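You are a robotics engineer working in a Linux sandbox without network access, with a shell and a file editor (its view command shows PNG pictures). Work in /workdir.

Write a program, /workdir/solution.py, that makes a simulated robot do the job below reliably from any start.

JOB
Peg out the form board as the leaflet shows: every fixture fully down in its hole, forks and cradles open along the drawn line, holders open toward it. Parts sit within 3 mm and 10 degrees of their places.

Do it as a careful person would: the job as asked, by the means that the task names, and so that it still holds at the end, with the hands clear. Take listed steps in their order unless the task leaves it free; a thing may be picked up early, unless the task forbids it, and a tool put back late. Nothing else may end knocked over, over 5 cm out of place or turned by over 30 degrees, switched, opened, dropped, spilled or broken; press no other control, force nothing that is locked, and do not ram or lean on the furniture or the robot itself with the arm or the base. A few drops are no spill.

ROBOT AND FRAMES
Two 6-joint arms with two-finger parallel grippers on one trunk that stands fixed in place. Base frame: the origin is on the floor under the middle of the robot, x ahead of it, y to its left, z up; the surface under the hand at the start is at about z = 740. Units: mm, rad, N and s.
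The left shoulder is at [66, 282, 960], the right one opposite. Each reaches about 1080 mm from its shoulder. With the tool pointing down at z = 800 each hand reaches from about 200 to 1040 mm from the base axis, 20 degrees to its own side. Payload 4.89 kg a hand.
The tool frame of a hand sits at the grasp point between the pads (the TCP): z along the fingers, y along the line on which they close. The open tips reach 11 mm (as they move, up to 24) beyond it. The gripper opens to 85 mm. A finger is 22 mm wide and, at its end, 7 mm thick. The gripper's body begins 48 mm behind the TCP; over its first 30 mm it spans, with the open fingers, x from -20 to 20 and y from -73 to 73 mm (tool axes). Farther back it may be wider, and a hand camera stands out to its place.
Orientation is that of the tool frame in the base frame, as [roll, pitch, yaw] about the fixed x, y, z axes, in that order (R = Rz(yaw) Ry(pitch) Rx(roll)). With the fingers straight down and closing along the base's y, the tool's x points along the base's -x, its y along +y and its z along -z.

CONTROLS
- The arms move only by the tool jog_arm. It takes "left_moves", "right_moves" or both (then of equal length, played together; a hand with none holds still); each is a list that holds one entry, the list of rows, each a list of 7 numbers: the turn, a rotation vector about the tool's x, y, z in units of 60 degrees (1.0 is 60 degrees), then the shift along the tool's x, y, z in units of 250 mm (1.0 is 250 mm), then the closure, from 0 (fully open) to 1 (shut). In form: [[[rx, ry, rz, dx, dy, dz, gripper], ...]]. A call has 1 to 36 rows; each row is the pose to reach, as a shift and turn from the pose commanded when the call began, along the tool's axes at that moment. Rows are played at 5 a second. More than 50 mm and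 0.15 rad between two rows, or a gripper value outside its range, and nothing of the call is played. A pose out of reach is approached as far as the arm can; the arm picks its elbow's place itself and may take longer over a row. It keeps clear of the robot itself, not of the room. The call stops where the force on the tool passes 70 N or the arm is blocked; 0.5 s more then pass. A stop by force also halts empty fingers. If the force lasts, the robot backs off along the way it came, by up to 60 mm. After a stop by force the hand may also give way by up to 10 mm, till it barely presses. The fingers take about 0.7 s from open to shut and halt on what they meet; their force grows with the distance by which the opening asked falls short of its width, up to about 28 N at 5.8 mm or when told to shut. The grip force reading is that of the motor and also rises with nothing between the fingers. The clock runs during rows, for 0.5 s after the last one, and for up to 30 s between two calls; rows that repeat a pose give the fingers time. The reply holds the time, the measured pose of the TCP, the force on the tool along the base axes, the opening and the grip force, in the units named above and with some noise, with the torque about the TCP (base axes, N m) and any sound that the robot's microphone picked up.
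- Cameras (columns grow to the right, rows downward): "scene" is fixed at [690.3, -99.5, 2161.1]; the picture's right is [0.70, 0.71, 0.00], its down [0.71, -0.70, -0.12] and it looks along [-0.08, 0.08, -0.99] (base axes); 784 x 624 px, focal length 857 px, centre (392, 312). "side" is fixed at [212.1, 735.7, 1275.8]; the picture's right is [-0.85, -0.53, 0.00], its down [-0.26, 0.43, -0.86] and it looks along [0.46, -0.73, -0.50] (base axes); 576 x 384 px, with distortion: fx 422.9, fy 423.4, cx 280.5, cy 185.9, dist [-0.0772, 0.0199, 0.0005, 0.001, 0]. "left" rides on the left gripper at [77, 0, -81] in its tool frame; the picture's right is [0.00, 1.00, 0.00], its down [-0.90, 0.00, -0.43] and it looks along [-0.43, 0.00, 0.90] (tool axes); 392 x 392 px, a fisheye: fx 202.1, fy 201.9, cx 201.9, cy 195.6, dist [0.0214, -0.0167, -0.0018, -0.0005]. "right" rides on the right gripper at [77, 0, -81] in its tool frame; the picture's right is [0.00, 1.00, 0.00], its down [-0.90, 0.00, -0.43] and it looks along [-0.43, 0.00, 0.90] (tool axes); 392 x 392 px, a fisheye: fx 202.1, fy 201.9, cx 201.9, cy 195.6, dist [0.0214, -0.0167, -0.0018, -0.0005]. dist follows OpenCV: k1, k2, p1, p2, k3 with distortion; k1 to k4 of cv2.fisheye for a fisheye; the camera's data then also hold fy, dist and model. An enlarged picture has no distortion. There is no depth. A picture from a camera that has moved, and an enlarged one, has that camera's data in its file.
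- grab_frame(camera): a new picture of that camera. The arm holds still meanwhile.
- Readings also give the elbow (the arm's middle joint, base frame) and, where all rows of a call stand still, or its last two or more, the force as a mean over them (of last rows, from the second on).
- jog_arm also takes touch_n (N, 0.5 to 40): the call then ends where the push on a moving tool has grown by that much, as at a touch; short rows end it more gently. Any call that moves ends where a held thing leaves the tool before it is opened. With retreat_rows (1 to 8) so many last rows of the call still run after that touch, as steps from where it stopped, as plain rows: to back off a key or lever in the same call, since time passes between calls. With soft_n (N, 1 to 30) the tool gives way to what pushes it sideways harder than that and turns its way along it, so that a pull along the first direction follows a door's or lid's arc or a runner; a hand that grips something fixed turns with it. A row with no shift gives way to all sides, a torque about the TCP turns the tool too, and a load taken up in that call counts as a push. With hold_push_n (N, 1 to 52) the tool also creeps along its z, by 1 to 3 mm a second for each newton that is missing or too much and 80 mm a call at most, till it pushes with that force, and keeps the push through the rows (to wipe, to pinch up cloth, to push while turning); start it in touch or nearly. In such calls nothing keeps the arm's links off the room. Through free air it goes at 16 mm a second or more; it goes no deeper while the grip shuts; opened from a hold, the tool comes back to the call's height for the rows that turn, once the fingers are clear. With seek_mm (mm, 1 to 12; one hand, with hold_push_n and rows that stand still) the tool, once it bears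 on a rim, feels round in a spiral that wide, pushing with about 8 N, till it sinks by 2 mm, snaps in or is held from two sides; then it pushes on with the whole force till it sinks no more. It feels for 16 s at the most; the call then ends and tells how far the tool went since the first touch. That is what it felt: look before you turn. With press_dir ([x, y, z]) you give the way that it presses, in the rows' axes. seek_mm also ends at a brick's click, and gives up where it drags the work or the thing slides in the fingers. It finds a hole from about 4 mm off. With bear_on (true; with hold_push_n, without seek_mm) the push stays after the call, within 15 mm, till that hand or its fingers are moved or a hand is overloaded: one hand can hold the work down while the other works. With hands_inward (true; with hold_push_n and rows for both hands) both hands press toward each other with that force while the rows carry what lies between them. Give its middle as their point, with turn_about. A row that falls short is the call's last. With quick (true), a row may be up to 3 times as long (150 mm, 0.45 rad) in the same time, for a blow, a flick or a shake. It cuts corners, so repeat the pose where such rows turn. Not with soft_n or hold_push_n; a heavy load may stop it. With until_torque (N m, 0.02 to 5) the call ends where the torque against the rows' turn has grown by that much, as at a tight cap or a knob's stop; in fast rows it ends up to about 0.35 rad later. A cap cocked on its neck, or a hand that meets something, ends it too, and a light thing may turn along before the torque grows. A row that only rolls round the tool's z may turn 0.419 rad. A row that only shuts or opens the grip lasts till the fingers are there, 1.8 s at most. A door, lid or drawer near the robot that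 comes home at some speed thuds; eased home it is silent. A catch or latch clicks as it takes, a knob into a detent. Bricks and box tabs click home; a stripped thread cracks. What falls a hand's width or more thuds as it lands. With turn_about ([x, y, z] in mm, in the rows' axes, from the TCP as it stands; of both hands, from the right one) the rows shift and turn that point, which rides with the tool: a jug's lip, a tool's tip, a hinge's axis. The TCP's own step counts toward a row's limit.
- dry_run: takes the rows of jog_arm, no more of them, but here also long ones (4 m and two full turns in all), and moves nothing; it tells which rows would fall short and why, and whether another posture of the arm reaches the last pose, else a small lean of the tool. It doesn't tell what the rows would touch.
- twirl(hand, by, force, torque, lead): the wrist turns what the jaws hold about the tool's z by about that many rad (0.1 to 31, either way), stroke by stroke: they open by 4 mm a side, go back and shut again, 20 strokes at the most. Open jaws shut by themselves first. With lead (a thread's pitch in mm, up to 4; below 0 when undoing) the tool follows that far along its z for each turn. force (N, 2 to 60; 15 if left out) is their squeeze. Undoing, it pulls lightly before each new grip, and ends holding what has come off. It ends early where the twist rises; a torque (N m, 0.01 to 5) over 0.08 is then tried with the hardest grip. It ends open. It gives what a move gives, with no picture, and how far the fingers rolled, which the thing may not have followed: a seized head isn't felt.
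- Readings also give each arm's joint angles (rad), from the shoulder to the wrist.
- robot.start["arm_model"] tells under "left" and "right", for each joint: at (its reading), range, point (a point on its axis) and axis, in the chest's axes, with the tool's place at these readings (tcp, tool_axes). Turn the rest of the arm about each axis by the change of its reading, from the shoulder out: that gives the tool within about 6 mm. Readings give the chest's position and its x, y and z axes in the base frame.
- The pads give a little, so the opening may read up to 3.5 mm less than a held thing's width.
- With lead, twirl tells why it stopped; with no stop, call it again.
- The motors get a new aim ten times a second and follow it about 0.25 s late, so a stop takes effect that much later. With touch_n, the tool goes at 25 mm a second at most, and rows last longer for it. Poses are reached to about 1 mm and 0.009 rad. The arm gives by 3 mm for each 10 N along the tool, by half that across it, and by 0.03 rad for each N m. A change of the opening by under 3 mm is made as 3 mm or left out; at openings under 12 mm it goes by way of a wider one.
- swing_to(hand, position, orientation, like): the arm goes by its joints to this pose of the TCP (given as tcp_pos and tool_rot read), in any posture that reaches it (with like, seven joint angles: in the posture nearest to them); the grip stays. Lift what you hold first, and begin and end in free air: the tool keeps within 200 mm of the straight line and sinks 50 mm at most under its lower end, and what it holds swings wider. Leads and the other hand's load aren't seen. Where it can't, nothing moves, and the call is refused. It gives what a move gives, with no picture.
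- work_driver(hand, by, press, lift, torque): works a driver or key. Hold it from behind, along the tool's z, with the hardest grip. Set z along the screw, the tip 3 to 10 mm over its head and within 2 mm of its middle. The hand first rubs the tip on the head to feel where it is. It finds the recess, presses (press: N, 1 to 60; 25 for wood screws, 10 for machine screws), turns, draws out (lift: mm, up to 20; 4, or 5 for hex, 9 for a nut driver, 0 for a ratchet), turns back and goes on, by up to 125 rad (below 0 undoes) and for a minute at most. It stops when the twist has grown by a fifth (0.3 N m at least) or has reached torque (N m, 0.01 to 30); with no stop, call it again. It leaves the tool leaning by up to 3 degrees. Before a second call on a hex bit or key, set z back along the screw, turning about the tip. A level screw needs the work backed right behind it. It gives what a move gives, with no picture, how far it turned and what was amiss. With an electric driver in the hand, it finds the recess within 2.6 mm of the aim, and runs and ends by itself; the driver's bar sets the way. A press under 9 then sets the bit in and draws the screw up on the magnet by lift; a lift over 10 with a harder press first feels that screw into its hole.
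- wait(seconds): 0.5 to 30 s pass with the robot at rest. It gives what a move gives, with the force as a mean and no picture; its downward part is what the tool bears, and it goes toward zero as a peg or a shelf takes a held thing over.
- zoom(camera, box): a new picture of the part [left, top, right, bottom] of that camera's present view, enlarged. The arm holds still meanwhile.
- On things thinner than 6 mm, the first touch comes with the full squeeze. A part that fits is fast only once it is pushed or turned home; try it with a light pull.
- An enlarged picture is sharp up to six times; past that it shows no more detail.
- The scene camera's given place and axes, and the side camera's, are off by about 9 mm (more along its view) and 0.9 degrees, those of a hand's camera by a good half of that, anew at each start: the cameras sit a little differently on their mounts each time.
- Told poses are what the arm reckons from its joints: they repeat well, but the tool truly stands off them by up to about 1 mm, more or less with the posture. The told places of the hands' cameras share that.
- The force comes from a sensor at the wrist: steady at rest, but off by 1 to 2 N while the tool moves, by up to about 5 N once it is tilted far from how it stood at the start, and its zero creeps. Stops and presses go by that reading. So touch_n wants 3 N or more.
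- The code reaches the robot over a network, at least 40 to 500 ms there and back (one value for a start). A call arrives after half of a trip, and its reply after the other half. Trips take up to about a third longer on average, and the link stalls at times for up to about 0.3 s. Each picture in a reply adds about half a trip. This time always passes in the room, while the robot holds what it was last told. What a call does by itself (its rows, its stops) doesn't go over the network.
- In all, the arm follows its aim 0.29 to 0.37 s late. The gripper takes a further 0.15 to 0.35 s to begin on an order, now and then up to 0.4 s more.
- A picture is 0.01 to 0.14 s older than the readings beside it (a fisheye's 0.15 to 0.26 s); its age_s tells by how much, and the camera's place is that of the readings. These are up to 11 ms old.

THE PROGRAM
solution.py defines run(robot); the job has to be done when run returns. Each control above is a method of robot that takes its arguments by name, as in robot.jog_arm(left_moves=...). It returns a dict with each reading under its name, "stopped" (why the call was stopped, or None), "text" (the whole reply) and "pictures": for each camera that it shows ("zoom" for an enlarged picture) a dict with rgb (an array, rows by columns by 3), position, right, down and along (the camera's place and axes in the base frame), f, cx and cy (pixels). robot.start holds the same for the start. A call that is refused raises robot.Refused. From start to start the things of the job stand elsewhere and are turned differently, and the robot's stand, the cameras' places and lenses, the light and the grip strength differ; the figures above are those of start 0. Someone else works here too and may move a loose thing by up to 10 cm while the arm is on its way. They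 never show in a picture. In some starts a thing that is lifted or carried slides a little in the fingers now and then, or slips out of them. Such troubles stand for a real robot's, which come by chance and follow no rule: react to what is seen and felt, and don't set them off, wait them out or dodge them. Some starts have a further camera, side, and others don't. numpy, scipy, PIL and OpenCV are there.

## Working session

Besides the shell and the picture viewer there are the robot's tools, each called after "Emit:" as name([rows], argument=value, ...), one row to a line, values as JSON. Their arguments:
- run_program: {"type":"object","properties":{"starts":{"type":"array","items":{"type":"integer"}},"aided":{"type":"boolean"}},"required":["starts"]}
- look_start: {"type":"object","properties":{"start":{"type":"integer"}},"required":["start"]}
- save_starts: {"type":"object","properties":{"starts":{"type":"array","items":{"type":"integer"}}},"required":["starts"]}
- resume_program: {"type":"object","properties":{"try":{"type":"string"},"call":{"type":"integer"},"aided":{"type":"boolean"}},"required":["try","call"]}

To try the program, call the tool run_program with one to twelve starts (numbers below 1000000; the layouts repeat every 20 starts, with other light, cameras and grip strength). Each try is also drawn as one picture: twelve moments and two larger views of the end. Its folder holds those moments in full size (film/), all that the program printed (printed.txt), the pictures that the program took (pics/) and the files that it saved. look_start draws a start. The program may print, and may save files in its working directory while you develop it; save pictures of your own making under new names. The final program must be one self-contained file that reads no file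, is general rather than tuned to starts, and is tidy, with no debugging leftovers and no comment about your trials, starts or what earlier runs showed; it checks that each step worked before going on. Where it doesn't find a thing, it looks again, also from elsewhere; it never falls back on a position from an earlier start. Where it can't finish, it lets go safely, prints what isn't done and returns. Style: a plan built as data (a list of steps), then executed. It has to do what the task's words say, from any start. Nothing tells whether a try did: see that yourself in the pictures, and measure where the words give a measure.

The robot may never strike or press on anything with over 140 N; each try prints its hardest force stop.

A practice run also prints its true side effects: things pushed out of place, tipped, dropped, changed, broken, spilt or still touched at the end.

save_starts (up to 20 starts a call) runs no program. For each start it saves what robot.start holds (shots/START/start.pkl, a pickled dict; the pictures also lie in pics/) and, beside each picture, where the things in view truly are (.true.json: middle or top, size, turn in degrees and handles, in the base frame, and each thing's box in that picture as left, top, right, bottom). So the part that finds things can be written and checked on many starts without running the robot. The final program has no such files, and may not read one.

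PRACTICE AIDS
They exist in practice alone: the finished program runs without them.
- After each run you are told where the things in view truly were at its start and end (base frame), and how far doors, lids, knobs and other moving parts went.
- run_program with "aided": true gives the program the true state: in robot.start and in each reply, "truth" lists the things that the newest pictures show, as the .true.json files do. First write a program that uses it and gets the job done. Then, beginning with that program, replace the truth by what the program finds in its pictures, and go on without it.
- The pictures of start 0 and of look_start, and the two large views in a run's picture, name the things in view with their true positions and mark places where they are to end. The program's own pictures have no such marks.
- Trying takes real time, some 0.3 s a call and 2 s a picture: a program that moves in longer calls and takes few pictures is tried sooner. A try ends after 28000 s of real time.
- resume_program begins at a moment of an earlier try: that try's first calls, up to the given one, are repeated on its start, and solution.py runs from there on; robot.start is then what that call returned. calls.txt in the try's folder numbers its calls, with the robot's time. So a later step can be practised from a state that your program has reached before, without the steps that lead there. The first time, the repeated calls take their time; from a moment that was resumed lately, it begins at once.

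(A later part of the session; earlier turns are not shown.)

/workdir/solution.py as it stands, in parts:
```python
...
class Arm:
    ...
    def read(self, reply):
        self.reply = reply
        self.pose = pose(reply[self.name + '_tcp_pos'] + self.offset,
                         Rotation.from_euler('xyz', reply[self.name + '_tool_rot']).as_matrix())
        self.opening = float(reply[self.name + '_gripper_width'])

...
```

View /tmp/a.png

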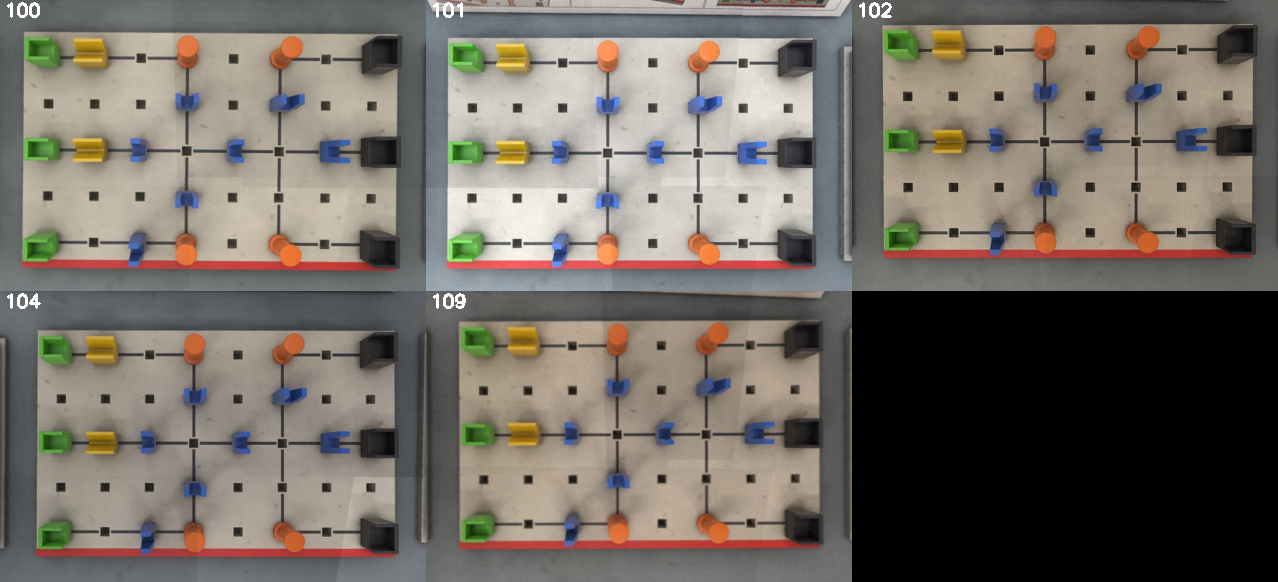

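Emit:
run_program(starts=[110,111,112,113,114,115,116,117,118,119])

```text
start 110: the program ran to its end; ended at 1190 s after 550 calls; force stops 0; side effects: none; picture: runs/020_start110/film.png
truly, at the start (base frame, mm): form board middle [755.0, -20.0, 749.0], turned -90.0 degrees; plug holder middle [925.0, 282.0, 751.0], turned 36.0 degrees; plug holder middle [842.0, 182.0, 756.0], turned 90.0 degrees; plug holder middle [783.0, 275.0, 770.0], turned 85.0 degrees; switch holder middle [671.0, 225.0, 770.0], turned 180.0 degrees; switch holder middle [783.0, 325.0, 770.0], turned -90.0 degrees; switch holder middle [715.0, 396.0, 754.0], turned 10.0 degrees; ferrite cradle middle [671.0, 275.0, 768.0], turned -90.0 degrees; ferrite cradle middle [739.0, 183.0, 750.0], turned -114.0 degrees; corner post middle [661.0, -266.0, 775.0], turned -92.0 degrees; corner post middle [757.0, -448.0, 750.0], turned 6.0 degrees; corner post middle [715.0, -318.0, 776.0], turned -92.0 degrees; corner post middle [773.0, -270.0, 775.0], turned -2.0 degrees; routing fork middle [770.0, -370.0, 777.0], turned -92.0 degrees; routing fork middle [827.0, -322.0, 777.0], turned -2.0 degrees; routing fork middle [659.0, -316.0, 777.0], turned -92.0 degrees
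truly, at the end (base frame, mm): form board middle [755.0, -20.0, 749.0], turned -90.0 degrees; plug holder middle [755.0, 138.0, 767.0], turned -89.0 degrees; plug holder middle [845.0, 137.0, 767.0], turned -90.0 degrees; plug holder middle [665.0, 138.0, 767.0], turned -90.0 degrees; switch holder middle [665.0, -177.0, 767.0], turned 90.0 degrees; switch holder middle [755.0, -178.0, 767.0], turned 90.0 degrees; switch holder middle [845.0, -178.0, 767.0], turned 90.0 degrees; ferrite cradle middle [755.0, 92.0, 765.0], turned -90.0 degrees; ferrite cradle middle [845.0, 92.0, 765.0], turned -89.0 degrees; corner post middle [845.0, -87.0, 773.0], turned -90.0 degrees; corner post middle [665.0, 2.0, 773.0], turned 0.0 degrees; corner post middle [845.0, 2.0, 773.0], turned -90.0 degrees; corner post middle [665.0, -87.0, 773.0], turned 0.0 degrees; routing fork middle [755.0, -132.0, 774.0], turned 90.0 degrees; routing fork middle [710.0, 2.0, 774.0], turned 0.0 degrees; routing fork middle [665.0, 47.0, 774.0], turned 90.0 degrees
switch holder: the part slipped out of the fingers
The form board is pegged out.

start 111: the program ran to its end; ended at 1111 s after 535 calls; force stops 0; side effects: none; picture: runs/020_start111/film.png
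truly, at the start (base frame, mm): form board middle [655.0, -70.0, 749.0], turned -90.0 degrees; plug holder middle [643.0, 356.0, 750.0], turned 2.0 degrees; plug holder middle [628.0, 224.0, 770.0], turned 7.0 degrees; plug holder middle [727.0, 135.0, 750.0], turned 173.0 degrees; switch holder middle [578.0, 168.0, 770.0], turned -173.0 degrees; switch holder middle [790.0, 280.0, 751.0], turned -32.0 degrees; switch holder middle [739.0, 238.0, 770.0], turned -173.0 degrees; ferrite cradle middle [822.0, 174.0, 750.0], turned -81.0 degrees; ferrite cradle middle [634.0, 175.0, 768.0], turned 7.0 degrees; corner post middle [725.0, -281.0, 766.0], turned 67.0 degrees; corner post middle [537.0, -363.0, 766.0], turned -99.0 degrees; corner post middle [774.0, -393.0, 766.0], turned 121.0 degrees; corner post middle [683.0, -315.0, 775.0], turned 0.0 degrees; routing fork middle [683.0, -415.0, 777.0], turned -90.0 degrees; routing fork middle [739.0, -365.0, 777.0], turned 0.0 degrees; routing fork middle [571.0, -365.0, 777.0], turned -90.0 degrees
truly, at the end (base frame, mm): form board middle [655.0, -70.0, 749.0], turned -90.0 degrees; plug holder middle [655.0, 88.0, 767.0], turned -91.0 degrees; plug holder middle [565.0, 87.0, 767.0], turned -90.0 degrees; plug holder middle [745.0, 87.0, 767.0], turned -90.0 degrees; switch holder middle [565.0, -227.0, 767.0], turned 89.0 degrees; switch holder middle [745.0, -228.0, 767.0], turned 90.0 degrees; switch holder middle [655.0, -228.0, 767.0], turned 90.0 degrees; ferrite cradle middle [745.0, 42.0, 765.0], turned -90.0 degrees; ferrite cradle middle [655.0, 43.0, 765.0], turned -90.0 degrees; corner post middle [565.0, -47.0, 773.0], turned 86.0 degrees; corner post middle [565.0, -138.0, 773.0], turned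 -94.0 degrees; corner post middle [745.0, -48.0, 773.0], turned 86.0 degrees; corner post middle [745.0, -137.0, 773.0], turned 0.0 degrees; routing fork middle [655.0, -93.0, 774.0], turned 90.0 degrees; routing fork middle [610.0, -48.0, 774.0], turned 0.0 degrees; routing fork middle [565.0, -3.0, 774.0], turned 90.0 degrees
The form board is pegged out.

start 112: the program ran to its end; ended at 1136 s after 546 calls; force stops 0; side effects: none; picture: runs/020_start112/film.png
truly, at the start (base frame, mm): form board middle [655.0, -20.0, 749.0], turned -90.0 degrees; plug holder middle [710.0, 407.0, 750.0], turned 179.0 degrees; plug holder middle [627.0, 275.0, 770.0], turned 0.0 degrees; plug holder middle [683.0, 225.0, 770.0], turned -90.0 degrees; switch holder middle [571.0, 225.0, 770.0], turned 180.0 degrees; switch holder middle [809.0, 228.0, 754.0], turned -125.0 degrees; switch holder middle [807.0, 264.0, 751.0], turned -8.0 degrees; ferrite cradle middle [571.0, 275.0, 768.0], turned -90.0 degrees; ferrite cradle middle [627.0, 225.0, 768.0], turned 0.0 degrees; corner post middle [637.0, -397.0, 766.0], turned 100.0 degrees; corner post middle [571.0, -365.0, 775.0], turned 0.0 degrees; corner post middle [669.0, -233.0, 766.0], turned 53.0 degrees; corner post middle [773.0, -251.0, 766.0], turned -18.0 degrees; routing fork middle [683.0, -365.0, 777.0], turned -90.0 degrees; routing fork middle [739.0, -315.0, 777.0], turned 0.0 degrees; routing fork middle [571.0, -315.0, 777.0], turned -90.0 degrees
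truly, at the end (base frame, mm): form board middle [655.0, -20.0, 749.0], turned -90.0 degrees; plug holder middle [655.0, 138.0, 767.0], turned -90.0 degrees; plug holder middle [565.0, 137.0, 767.0], turned -90.0 degrees; plug holder middle [745.0, 137.0, 767.0], turned -90.0 degrees; switch holder middle [565.0, -177.0, 767.0], turned 90.0 degrees; switch holder middle [655.0, -177.0, 767.0], turned 90.0 degrees; switch holder middle [745.0, -178.0, 767.0], turned 90.0 degrees; ferrite cradle middle [655.0, 93.0, 765.0], turned -90.0 degrees; ferrite cradle middle [745.0, 92.0, 765.0], turned -90.0 degrees; corner post middle [565.0, -87.0, 773.0], turned 175.0 degrees; corner post middle [745.0, -87.0, 773.0], turned 3.0 degrees; corner post middle [565.0, 2.0, 773.0], turned 86.0 degrees; corner post middle [745.0, 2.0, 773.0], turned 85.0 degrees; routing fork middle [655.0, -132.0, 774.0], turned 90.0 degrees; routing fork middle [610.0, 3.0, 774.0], turned 0.0 degrees; routing fork middle [565.0, 47.0, 774.0], turned 90.0 degrees
post: the part slipped out of the fingers
The form board is pegged out.

start 113: the program ran to its end; ended at 1016 s after 524 calls; force stops 0; side effects: none; picture: runs/020_start113/film.png
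truly, at the start (base frame, mm): form board middle [605.0, -20.0, 749.0], turned -90.0 degrees; plug holder middle [521.0, 325.0, 770.0], turned -90.0 degrees; plug holder middle [577.0, 275.0, 770.0], turned 0.0 degrees; plug holder middle [622.0, 182.0, 755.0], turned 1.0 degrees; switch holder middle [466.0, 184.0, 751.0], turned -144.0 degrees; switch holder middle [633.0, 325.0, 770.0], turned -90.0 degrees; switch holder middle [708.0, 182.0, 756.0], turned 90.0 degrees; ferrite cradle middle [577.0, 391.0, 753.0], turned -66.0 degrees; ferrite cradle middle [577.0, 225.0, 768.0], turned 0.0 degrees; corner post middle [521.0, -265.0, 775.0], turned -90.0 degrees; corner post middle [521.0, -365.0, 775.0], turned 0.0 degrees; corner post middle [485.0, -300.0, 766.0], turned 31.0 degrees; corner post middle [633.0, -265.0, 775.0], turned 0.0 degrees; routing fork middle [633.0, -365.0, 777.0], turned -90.0 degrees; routing fork middle [689.0, -315.0, 777.0], turned 0.0 degrees; routing fork middle [521.0, -315.0, 777.0], turned -90.0 degrees
truly, at the end (base frame, mm): form board middle [605.0, -20.0, 749.0], turned -90.0 degrees; plug holder middle [515.0, 137.0, 767.0], turned -90.0 degrees; plug holder middle [605.0, 138.0, 767.0], turned -90.0 degrees; plug holder middle [695.0, 137.0, 767.0], turned -90.0 degrees; switch holder middle [695.0, -177.0, 767.0], turned 91.0 degrees; switch holder middle [605.0, -177.0, 767.0], turned 90.0 degrees; switch holder middle [515.0, -177.0, 767.0], turned 90.0 degrees; ferrite cradle middle [695.0, 92.0, 765.0], turned -90.0 degrees; ferrite cradle middle [605.0, 93.0, 765.0], turned -90.0 degrees; corner post middle [695.0, -87.0, 773.0], turned -91.0 degrees; corner post middle [695.0, 2.0, 773.0], turned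 0.0 degrees; corner post middle [515.0, -88.0, 773.0], turned 93.0 degrees; corner post middle [515.0, 2.0, 773.0], turned 91.0 degrees; routing fork middle [605.0, -133.0, 774.0], turned 90.0 degrees; routing fork middle [560.0, 3.0, 774.0], turned 1.0 degrees; routing fork middle [515.0, 47.0, 774.0], turned 90.0 degrees
switch holder: the part was not where it had been
The form board is pegged out.

start 114: the program ran to its end; ended at 1507 s after 663 calls; force stops 0; side effects: none; picture: runs/020_start114/film.png
truly, at the start (base frame, mm): form board middle [605.0, -70.0, 749.0], turned -90.0 degrees; plug holder middle [438.0, 266.0, 751.0], turned 6.0 degrees; plug holder middle [577.0, 225.0, 770.0], turned 0.0 degrees; plug holder middle [451.0, 192.0, 751.0], turned -7.0 degrees; switch holder middle [703.0, 307.0, 761.0], turned 87.0 degrees; switch holder middle [610.0, 340.0, 754.0], turned 6.0 degrees; switch holder middle [689.0, 225.0, 770.0], turned -180.0 degrees; ferrite cradle middle [577.0, 358.0, 753.0], turned -111.0 degrees; ferrite cradle middle [576.0, 135.0, 750.0], turned 62.0 degrees; corner post middle [758.0, -280.0, 750.0], turned -67.0 degrees; corner post middle [535.0, -449.0, 766.0], turned -132.0 degrees; corner post middle [725.0, -404.0, 766.0], turned 0.0 degrees; corner post middle [518.0, -282.0, 766.0], turned 53.0 degrees; routing fork middle [633.0, -415.0, 777.0], turned -90.0 degrees; routing fork middle [689.0, -365.0, 777.0], turned 0.0 degrees; routing fork middle [521.0, -365.0, 777.0], turned -90.0 degrees
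truly, at the end (base frame, mm): form board middle [605.0, -70.0, 749.0], turned -90.0 degrees; plug holder middle [605.0, 88.0, 767.0], turned -90.0 degrees; plug holder middle [515.0, 87.0, 767.0], turned -90.0 degrees; plug holder middle [695.0, 88.0, 767.0], turned -89.0 degrees; switch holder middle [605.0, -227.0, 767.0], turned 90.0 degrees; switch holder middle [695.0, -227.0, 767.0], turned 90.0 degrees; switch holder middle [515.0, -227.0, 767.0], turned 90.0 degrees; ferrite cradle middle [605.0, 43.0, 765.0], turned 91.0 degrees; ferrite cradle middle [695.0, 43.0, 765.0], turned 90.0 degrees; corner post middle [515.0, -47.0, 773.0], turned -4.0 degrees; corner post middle [695.0, -47.0, 773.0], turned 4.0 degrees; corner post middle [515.0, -137.0, 773.0], turned 4.0 degrees; corner post middle [695.0, -137.0, 773.0], turned 94.0 degrees; routing fork middle [605.0, -93.0, 774.0], turned 90.0 degrees; routing fork middle [560.0, -47.0, 774.0], turned 0.0 degrees; routing fork middle [515.0, -2.0, 774.0], turned 90.0 degrees
switch holder: the part slipped out of the fingers
cradle: the part slipped out of the fingers
cradle: the part slipped out of the fingers
The form board is pegged out.

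start 115: the program ran to its end; ended at 1239 s after 538 calls; force stops 0; side effects: none; picture: runs/020_start115/film.png
truly, at the start (base frame, mm): form board middle [655.0, -70.0, 749.0], turned -90.0 degrees; plug holder middle [718.0, 132.0, 756.0], turned -90.0 degrees; plug holder middle [627.0, 225.0, 770.0], turned 0.0 degrees; plug holder middle [760.0, 132.0, 756.0], turned 90.0 degrees; switch holder middle [584.0, 131.0, 756.0], turned -90.0 degrees; switch holder middle [497.0, 286.0, 754.0], turned 56.0 degrees; switch holder middle [803.0, 280.0, 754.0], turned -95.0 degrees; ferrite cradle middle [571.0, 225.0, 768.0], turned -90.0 degrees; ferrite cradle middle [627.0, 175.0, 768.0], turned 0.0 degrees; corner post middle [538.0, -281.0, 766.0], turned -22.0 degrees; corner post middle [571.0, -415.0, 776.0], turned 0.0 degrees; corner post middle [684.0, -266.0, 757.0], turned 0.0 degrees; corner post middle [719.0, -284.0, 766.0], turned 163.0 degrees; routing fork middle [683.0, -415.0, 777.0], turned -90.0 degrees; routing fork middle [739.0, -365.0, 777.0], turned 0.0 degrees; routing fork middle [571.0, -365.0, 777.0], turned -90.0 degrees
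truly, at the end (base frame, mm): form board middle [655.0, -70.0, 749.0], turned -90.0 degrees; plug holder middle [745.0, 88.0, 767.0], turned -90.0 degrees; plug holder middle [655.0, 88.0, 767.0], turned -90.0 degrees; plug holder middle [565.0, 87.0, 767.0], turned -90.0 degrees; switch holder middle [565.0, -227.0, 767.0], turned 90.0 degrees; switch holder middle [745.0, -227.0, 767.0], turned 90.0 degrees; switch holder middle [655.0, -228.0, 767.0], turned 90.0 degrees; ferrite cradle middle [655.0, 42.0, 765.0], turned -90.0 degrees; ferrite cradle middle [745.0, 42.0, 765.0], turned -90.0 degrees; corner post middle [745.0, -138.0, 773.0], turned 3.0 degrees; corner post middle [745.0, -47.0, 773.0], turned 0.0 degrees; corner post middle [565.0, -48.0, 773.0], turned 0.0 degrees; corner post middle [565.0, -137.0, 773.0], turned -176.0 degrees; routing fork middle [655.0, -182.0, 774.0], turned 90.0 degrees; routing fork middle [610.0, -48.0, 774.0], turned -1.0 degrees; routing fork middle [565.0, -3.0, 774.0], turned 90.0 degrees
The form board is pegged out.

start 116: the program ran to its end; ended at 1017 s after 506 calls; force stops 0; side effects: none; picture: runs/020_start116/film.png
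truly, at the start (base frame, mm): form board middle [705.0, 30.0, 749.0], turned -90.0 degrees; plug holder middle [574.0, 403.0, 750.0], turned -116.0 degrees; plug holder middle [682.0, 339.0, 770.0], turned -7.0 degrees; plug holder middle [732.0, 283.0, 770.0], turned -97.0 degrees; switch holder middle [613.0, 253.0, 761.0], turned 28.0 degrees; switch holder middle [744.0, 382.0, 770.0], turned -97.0 degrees; switch holder middle [835.0, 243.0, 751.0], turned 23.0 degrees; ferrite cradle middle [627.0, 346.0, 768.0], turned -97.0 degrees; ferrite cradle middle [811.0, 444.0, 750.0], turned 6.0 degrees; corner post middle [587.0, -196.0, 766.0], turned -76.0 degrees; corner post middle [546.0, -321.0, 750.0], turned 78.0 degrees; corner post middle [739.0, -350.0, 766.0], turned -74.0 degrees; corner post middle [659.0, -347.0, 766.0], turned 12.0 degrees; routing fork middle [738.0, -305.0, 777.0], turned -91.0 degrees; routing fork middle [794.0, -256.0, 777.0], turned -1.0 degrees; routing fork middle [626.0, -254.0, 777.0], turned -91.0 degrees
truly, at the end (base frame, mm): form board middle [705.0, 30.0, 749.0], turned -90.0 degrees; plug holder middle [615.0, 188.0, 767.0], turned -90.0 degrees; plug holder middle [795.0, 187.0, 767.0], turned -90.0 degrees; plug holder middle [705.0, 187.0, 767.0], turned -90.0 degrees; switch holder middle [705.0, -128.0, 767.0], turned 90.0 degrees; switch holder middle [615.0, -127.0, 767.0], turned 90.0 degrees; switch holder middle [795.0, -128.0, 767.0], turned 90.0 degrees; ferrite cradle middle [705.0, 142.0, 765.0], turned 90.0 degrees; ferrite cradle middle [795.0, 143.0, 765.0], turned -90.0 degrees; corner post middle [795.0, -37.0, 773.0], turned -86.0 degrees; corner post middle [615.0, -37.0, 773.0],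 turned -90.0 degrees; corner post middle [795.0, 53.0, 773.0], turned -86.0 degrees; corner post middle [615.0, 53.0, 773.0], turned 177.0 degrees; routing fork middle [705.0, -83.0, 774.0], turned 90.0 degrees; routing fork middle [660.0, 53.0, 774.0], turned 0.0 degrees; routing fork middle [615.0, 97.0, 774.0], turned -90.0 degrees
The form board is pegged out.

start 117: the program ran to its end; ended at 1034 s after 475 calls; force stops 0; side effects: none; picture: runs/020_start117/film.png
truly, at the start (base frame, mm): form board middle [605.0, -20.0, 749.0], turned -90.0 degrees; plug holder middle [521.0, 325.0, 770.0], turned -90.0 degrees; plug holder middle [577.0, 275.0, 770.0], turned 0.0 degrees; plug holder middle [633.0, 225.0, 770.0], turned -90.0 degrees; switch holder middle [487.0, 198.0, 761.0], turned 137.0 degrees; switch holder middle [644.0, 410.0, 751.0], turned 129.0 degrees; switch holder middle [676.0, 391.0, 751.0], turned -78.0 degrees; ferrite cradle middle [521.0, 275.0, 768.0], turned -90.0 degrees; ferrite cradle middle [610.0, 397.0, 750.0], turned -151.0 degrees; corner post middle [523.0, -260.0, 775.0], turned -92.0 degrees; corner post middle [519.0, -359.0, 775.0], turned -2.0 degrees; corner post middle [577.0, -312.0, 775.0], turned -92.0 degrees; corner post middle [635.0, -264.0, 775.0], turned -2.0 degrees; routing fork middle [631.0, -364.0, 777.0], turned -92.0 degrees; routing fork middle [689.0, -317.0, 777.0], turned -2.0 degrees; routing fork middle [521.0, -309.0, 777.0], turned -92.0 degrees
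truly, at the end (base frame, mm): form board middle [605.0, -20.0, 749.0], turned -90.0 degrees; plug holder middle [695.0, 137.0, 767.0], turned -90.0 degrees; plug holder middle [515.0, 137.0, 767.0], turned -90.0 degrees; plug holder middle [605.0, 137.0, 767.0], turned -89.0 degrees; switch holder middle [515.0, -177.0, 767.0], turned 90.0 degrees; switch holder middle [695.0, -178.0, 767.0], turned 90.0 degrees; switch holder middle [605.0, -177.0, 767.0], turned 90.0 degrees; ferrite cradle middle [605.0, 92.0, 765.0], turned -90.0 degrees; ferrite cradle middle [695.0, 93.0, 765.0], turned 91.0 degrees; corner post middle [695.0, -87.0, 773.0], turned -90.0 degrees; corner post middle [515.0, 3.0, 773.0], turned 1.0 degrees; corner post middle [695.0, 3.0, 773.0], turned -89.0 degrees; corner post middle [515.0, -88.0, 773.0], turned 0.0 degrees; routing fork middle [605.0, -132.0, 774.0], turned 90.0 degrees; routing fork middle [560.0, 2.0, 774.0], turned 0.0 degrees; routing fork middle [515.0, 48.0, 774.0], turned -90.0 degrees
The form board is pegged out.

start 118: the program ran to its end; ended at 1116 s after 504 calls; force stops 0; side effects: none; picture: runs/020_start118/film.png
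truly, at the start (base frame, mm): form board middle [655.0, -20.0, 749.0], turned -90.0 degrees; plug holder middle [571.0, 325.0, 770.0], turned -90.0 degrees; plug holder middle [536.0, 254.0, 761.0], turned 173.0 degrees; plug holder middle [683.0, 225.0, 770.0], turned -90.0 degrees; switch holder middle [571.0, 225.0, 770.0], turned -180.0 degrees; switch holder middle [825.0, 344.0, 751.0], turned -178.0 degrees; switch holder middle [739.0, 275.0, 770.0], turned -180.0 degrees; ferrite cradle middle [571.0, 275.0, 768.0], turned -90.0 degrees; ferrite cradle middle [772.0, 200.0, 759.0], turned 41.0 degrees; corner post middle [537.0, -237.0, 766.0], turned -136.0 degrees; corner post middle [571.0, -365.0, 776.0], turned 0.0 degrees; corner post middle [627.0, -315.0, 776.0], turned -90.0 degrees; corner post middle [806.0, -274.0, 750.0], turned 88.0 degrees; routing fork middle [683.0, -365.0, 777.0], turned -90.0 degrees; routing fork middle [739.0, -315.0, 777.0], turned 0.0 degrees; routing fork middle [571.0, -315.0, 777.0], turned -90.0 degrees
truly, at the end (base frame, mm): form board middle [655.0, -20.0, 749.0], turned -90.0 degrees; plug holder middle [745.0, 138.0, 767.0], turned -90.0 degrees; plug holder middle [565.0, 138.0, 767.0], turned -90.0 degrees; plug holder middle [655.0, 138.0, 767.0], turned -90.0 degrees; switch holder middle [565.0, -178.0, 767.0], turned 90.0 degrees; switch holder middle [745.0, -177.0, 767.0], turned 90.0 degrees; switch holder middle [655.0, -177.0, 767.0], turned 90.0 degrees; ferrite cradle middle [745.0, 92.0, 765.0], turned -90.0 degrees; ferrite cradle middle [655.0, 93.0, 765.0], turned -90.0 degrees; corner post middle [745.0, -87.0, 773.0], turned -87.0 degrees; corner post middle [565.0, 2.0, 773.0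], turned 90.0 degrees; corner post middle [565.0, -87.0, 773.0], turned -90.0 degrees; corner post middle [745.0, 3.0, 773.0], turned 88.0 degrees; routing fork middle [655.0, -133.0, 774.0], turned 90.0 degrees; routing fork middle [610.0, 2.0, 774.0], turned 0.0 degrees; routing fork middle [565.0, 47.0, 774.0], turned 89.0 degrees
fork: the part slipped out of the fingers
The form board is pegged out.

start 119: the program ran to its end; ended at 1378 s after 703 calls; force stops 0; side effects: none; picture: runs/020_start119/film.png
truly, at the start (base frame, mm): form board middle [605.0, -70.0, 749.0], turned -90.0 degrees; plug holder middle [587.0, 365.0, 751.0], turned -83.0 degrees; plug holder middle [577.0, 225.0, 770.0], turned 0.0 degrees; plug holder middle [633.0, 175.0, 770.0], turned -90.0 degrees; switch holder middle [439.0, 185.0, 754.0], turned 88.0 degrees; switch holder middle [500.0, 348.0, 751.0], turned 98.0 degrees; switch holder middle [754.0, 176.0, 751.0], turned 24.0 degrees; ferrite cradle middle [706.0, 133.0, 754.0], turned 75.0 degrees; ferrite cradle middle [577.0, 175.0, 768.0], turned 0.0 degrees; corner post middle [439.0, -308.0, 750.0], turned 87.0 degrees; corner post middle [486.0, -447.0, 766.0], turned -175.0 degrees; corner post middle [577.0, -365.0, 776.0], turned -90.0 degrees; corner post middle [739.0, -321.0, 756.0], turned -88.0 degrees; routing fork middle [633.0, -415.0, 777.0], turned -90.0 degrees; routing fork middle [689.0, -365.0, 777.0], turned 0.0 degrees; routing fork middle [521.0, -365.0, 777.0], turned -90.0 degrees
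truly, at the end (base frame, mm): form board middle [605.0, -70.0, 749.0], turned -90.0 degrees; plug holder middle [605.0, 88.0, 767.0], turned -90.0 degrees; plug holder middle [515.0, 88.0, 767.0], turned -90.0 degrees; plug holder middle [695.0, 88.0, 767.0], turned -90.0 degrees; switch holder middle [515.0, -228.0, 767.0], turned 90.0 degrees; switch holder middle [695.0, -228.0, 767.0], turned 90.0 degrees; switch holder middle [605.0, -227.0, 767.0], turned 91.0 degrees; ferrite cradle middle [695.0, 42.0, 765.0], turned 90.0 degrees; ferrite cradle middle [605.0, 42.0, 765.0], turned -90.0 degrees; corner post middle [515.0, -48.0, 773.0], turned 93.0 degrees; corner post middle [515.0, -138.0, 773.0], turned -86.0 degrees; corner post middle [695.0, -137.0, 773.0], turned -91.0 degrees; corner post middle [695.0, -48.0, 773.0], turned -91.0 degrees; routing fork middle [605.0, -182.0, 774.0], turned 90.0 degrees; routing fork middle [560.0, -48.0, 774.0], turned 0.0 degrees; routing fork middle [515.0, -3.0, 774.0], turned 90.0 degrees
The form board is pegged out.
```

```bash
cd /workdir; md5sum solution.py dev_bak16/solution_clean1.py; cd /workdir/dev; OMP_NUM_THREADS=1 python3 t_end.py 020 110,755,-20 111,655,-70 112,655,-20 113,605,-20 114,605,-70 115,655,-70 116,705,30 117,605,-20 118,655,-20 119,605,-70; cat t_end.py; python3 -c "from PIL import Image; print(Image.open('/tmp/a.png').size)"
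```

```text
16b1926c2b03085aa5e9b71351fe233d  solution.py
16b1926c2b03085aa5e9b71351fe233d  dev_bak16/solution_clean1.py
from devlib import *
ims=[]
for arg in sys.argv[2:]:
    n,bx,by=map(int,arg.split(','))
    run='%s_start%d'%(sys.argv[1],n);f=pics(run,'zoom')[-7:]
    wide=picview(f[0]);tiles=[picview(x) for x in f[1:]]
    x=np.arange(140,-140,-0.5);y=np.arange(205,-205,-0.5);T=pose((bx,by,773))
    img,_=wide.flat(wide.rgb,T,x,y);img=img.copy()
    for v in tiles:
        p,seen=v.flat(v.rgb,T,x,y);img[seen]=p[seen]
    img=cv2.resize(img[:,:,::-1],None,fx=.52,fy=.52,interpolation=cv2.INTER_AREA)
    cv2.putText(img,str(n),(4,16),0,0.6,(255,255,255),2);ims.append(img)
while len(ims)%3: ims.append(ims[0]*0)
cv2.imwrite('/tmp/a.png',np.vstack([np.hstack(ims[i:i+3]) for i in range(0,len(ims),3)]))
(1278, 1164)
```

View /tmp/a.png

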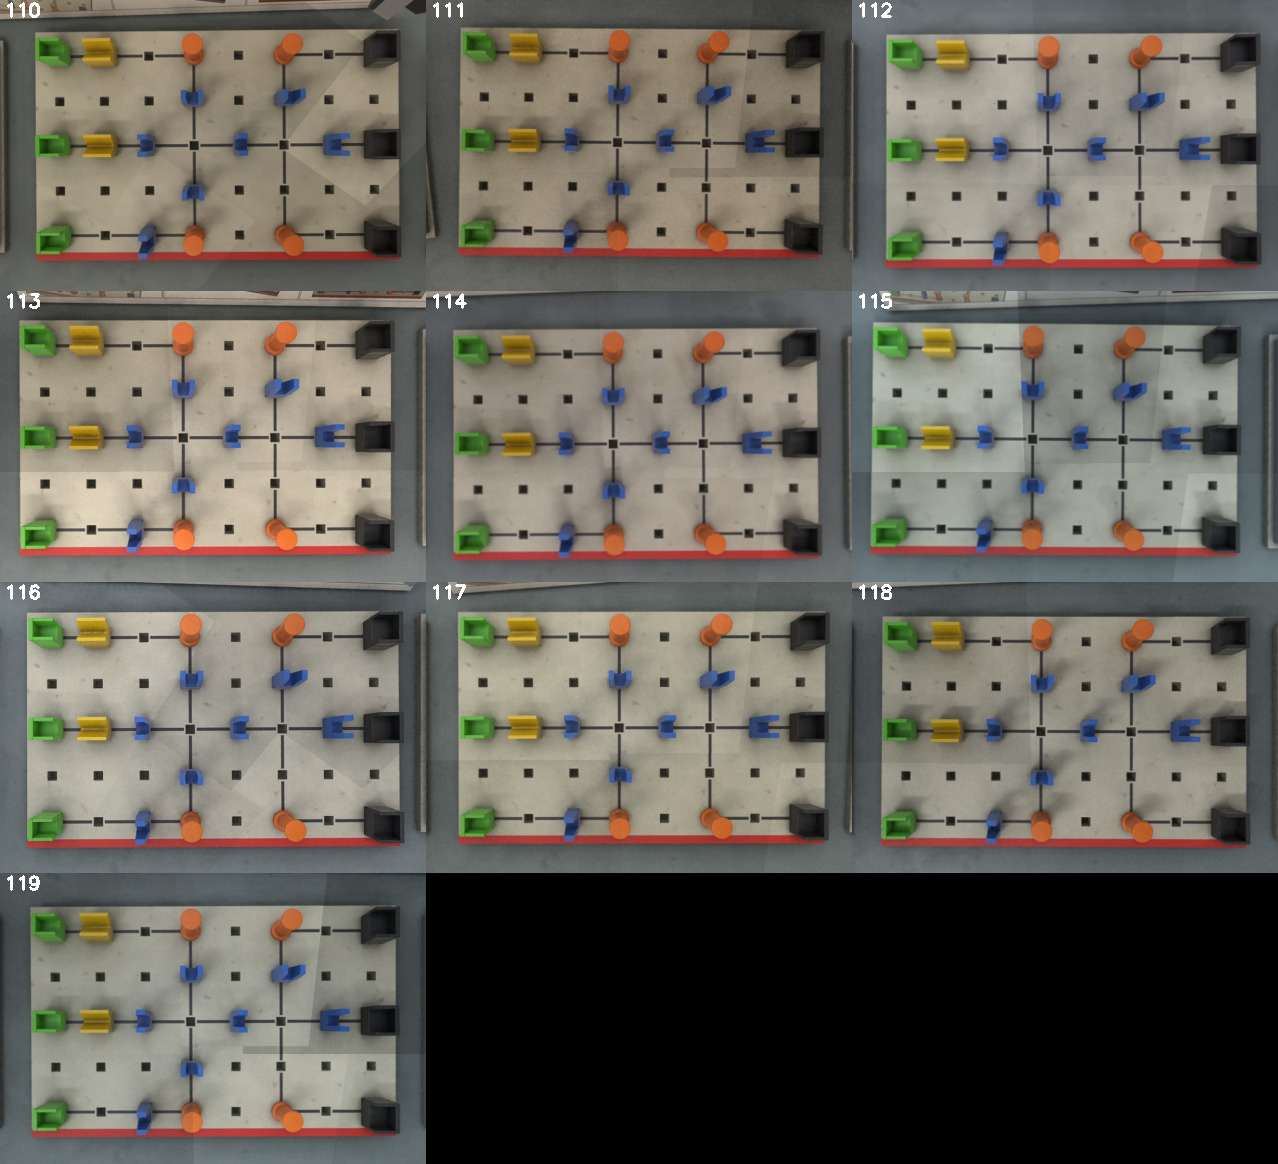

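```bash
cd /workdir; for d in $(find . -maxdepth 3 -type d \( -name '019_start*' -o -name '020_start*' \) | sort); do echo "== $d"; cat $d/printed.txt; done; md5sum solution.py; python3 -c "import ast;ast.parse(open('solution.py').read());print('ok')"; grep -nE "open\(|imread|pickle|np\.load|imwrite|truth" solution.py
```

```text
== ./runs/019_start100
The form board is pegged out.
== ./runs/019_start101
fork: the part slipped out of the fingers
fork: the part slipped out of the fingers
fork: the part was not where it had been
The form board is pegged out.
== ./runs/019_start102
The form board is pegged out.
== ./runs/019_start103
post: the part is not as it was put
The form board is pegged out.
== ./runs/019_start104
plug holder: the part slipped out of the fingers
fork: the part slipped out of the fingers
The form board is pegged out.
== ./runs/019_start105
The form board is pegged out.
== ./runs/019_start106
The form board is pegged out.
== ./runs/019_start107
The form board is pegged out.
== ./runs/019_start108
plug holder: the part slipped out of the fingers
cradle: the part slipped out of the fingers
The form board is pegged out.
== ./runs/019_start109
The form board is pegged out.
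== ./runs/020_start110
switch holder: the part slipped out of the fingers
The form board is pegged out.
== ./runs/020_start111
The form board is pegged out.
== ./runs/020_start112
post: the part slipped out of the fingers
The form board is pegged out.
== ./runs/020_start113
switch holder: the part was not where it had been
The form board is pegged out.
== ./runs/020_start114
switch holder: the part slipped out of the fingers
cradle: the part slipped out of the fingers
cradle: the part slipped out of the fingers
The form board is pegged out.
== ./runs/020_start115
The form board is pegged out.
== ./runs/020_start116
The form board is pegged out.
== ./runs/020_start117
The form board is pegged out.
== ./runs/020_start118
fork: the part slipped out of the fingers
The form board is pegged out.
== ./runs/020_start119
The form board is pegged out.
16b1926c2b03085aa5e9b71351fe233d  solution.py
ok
```

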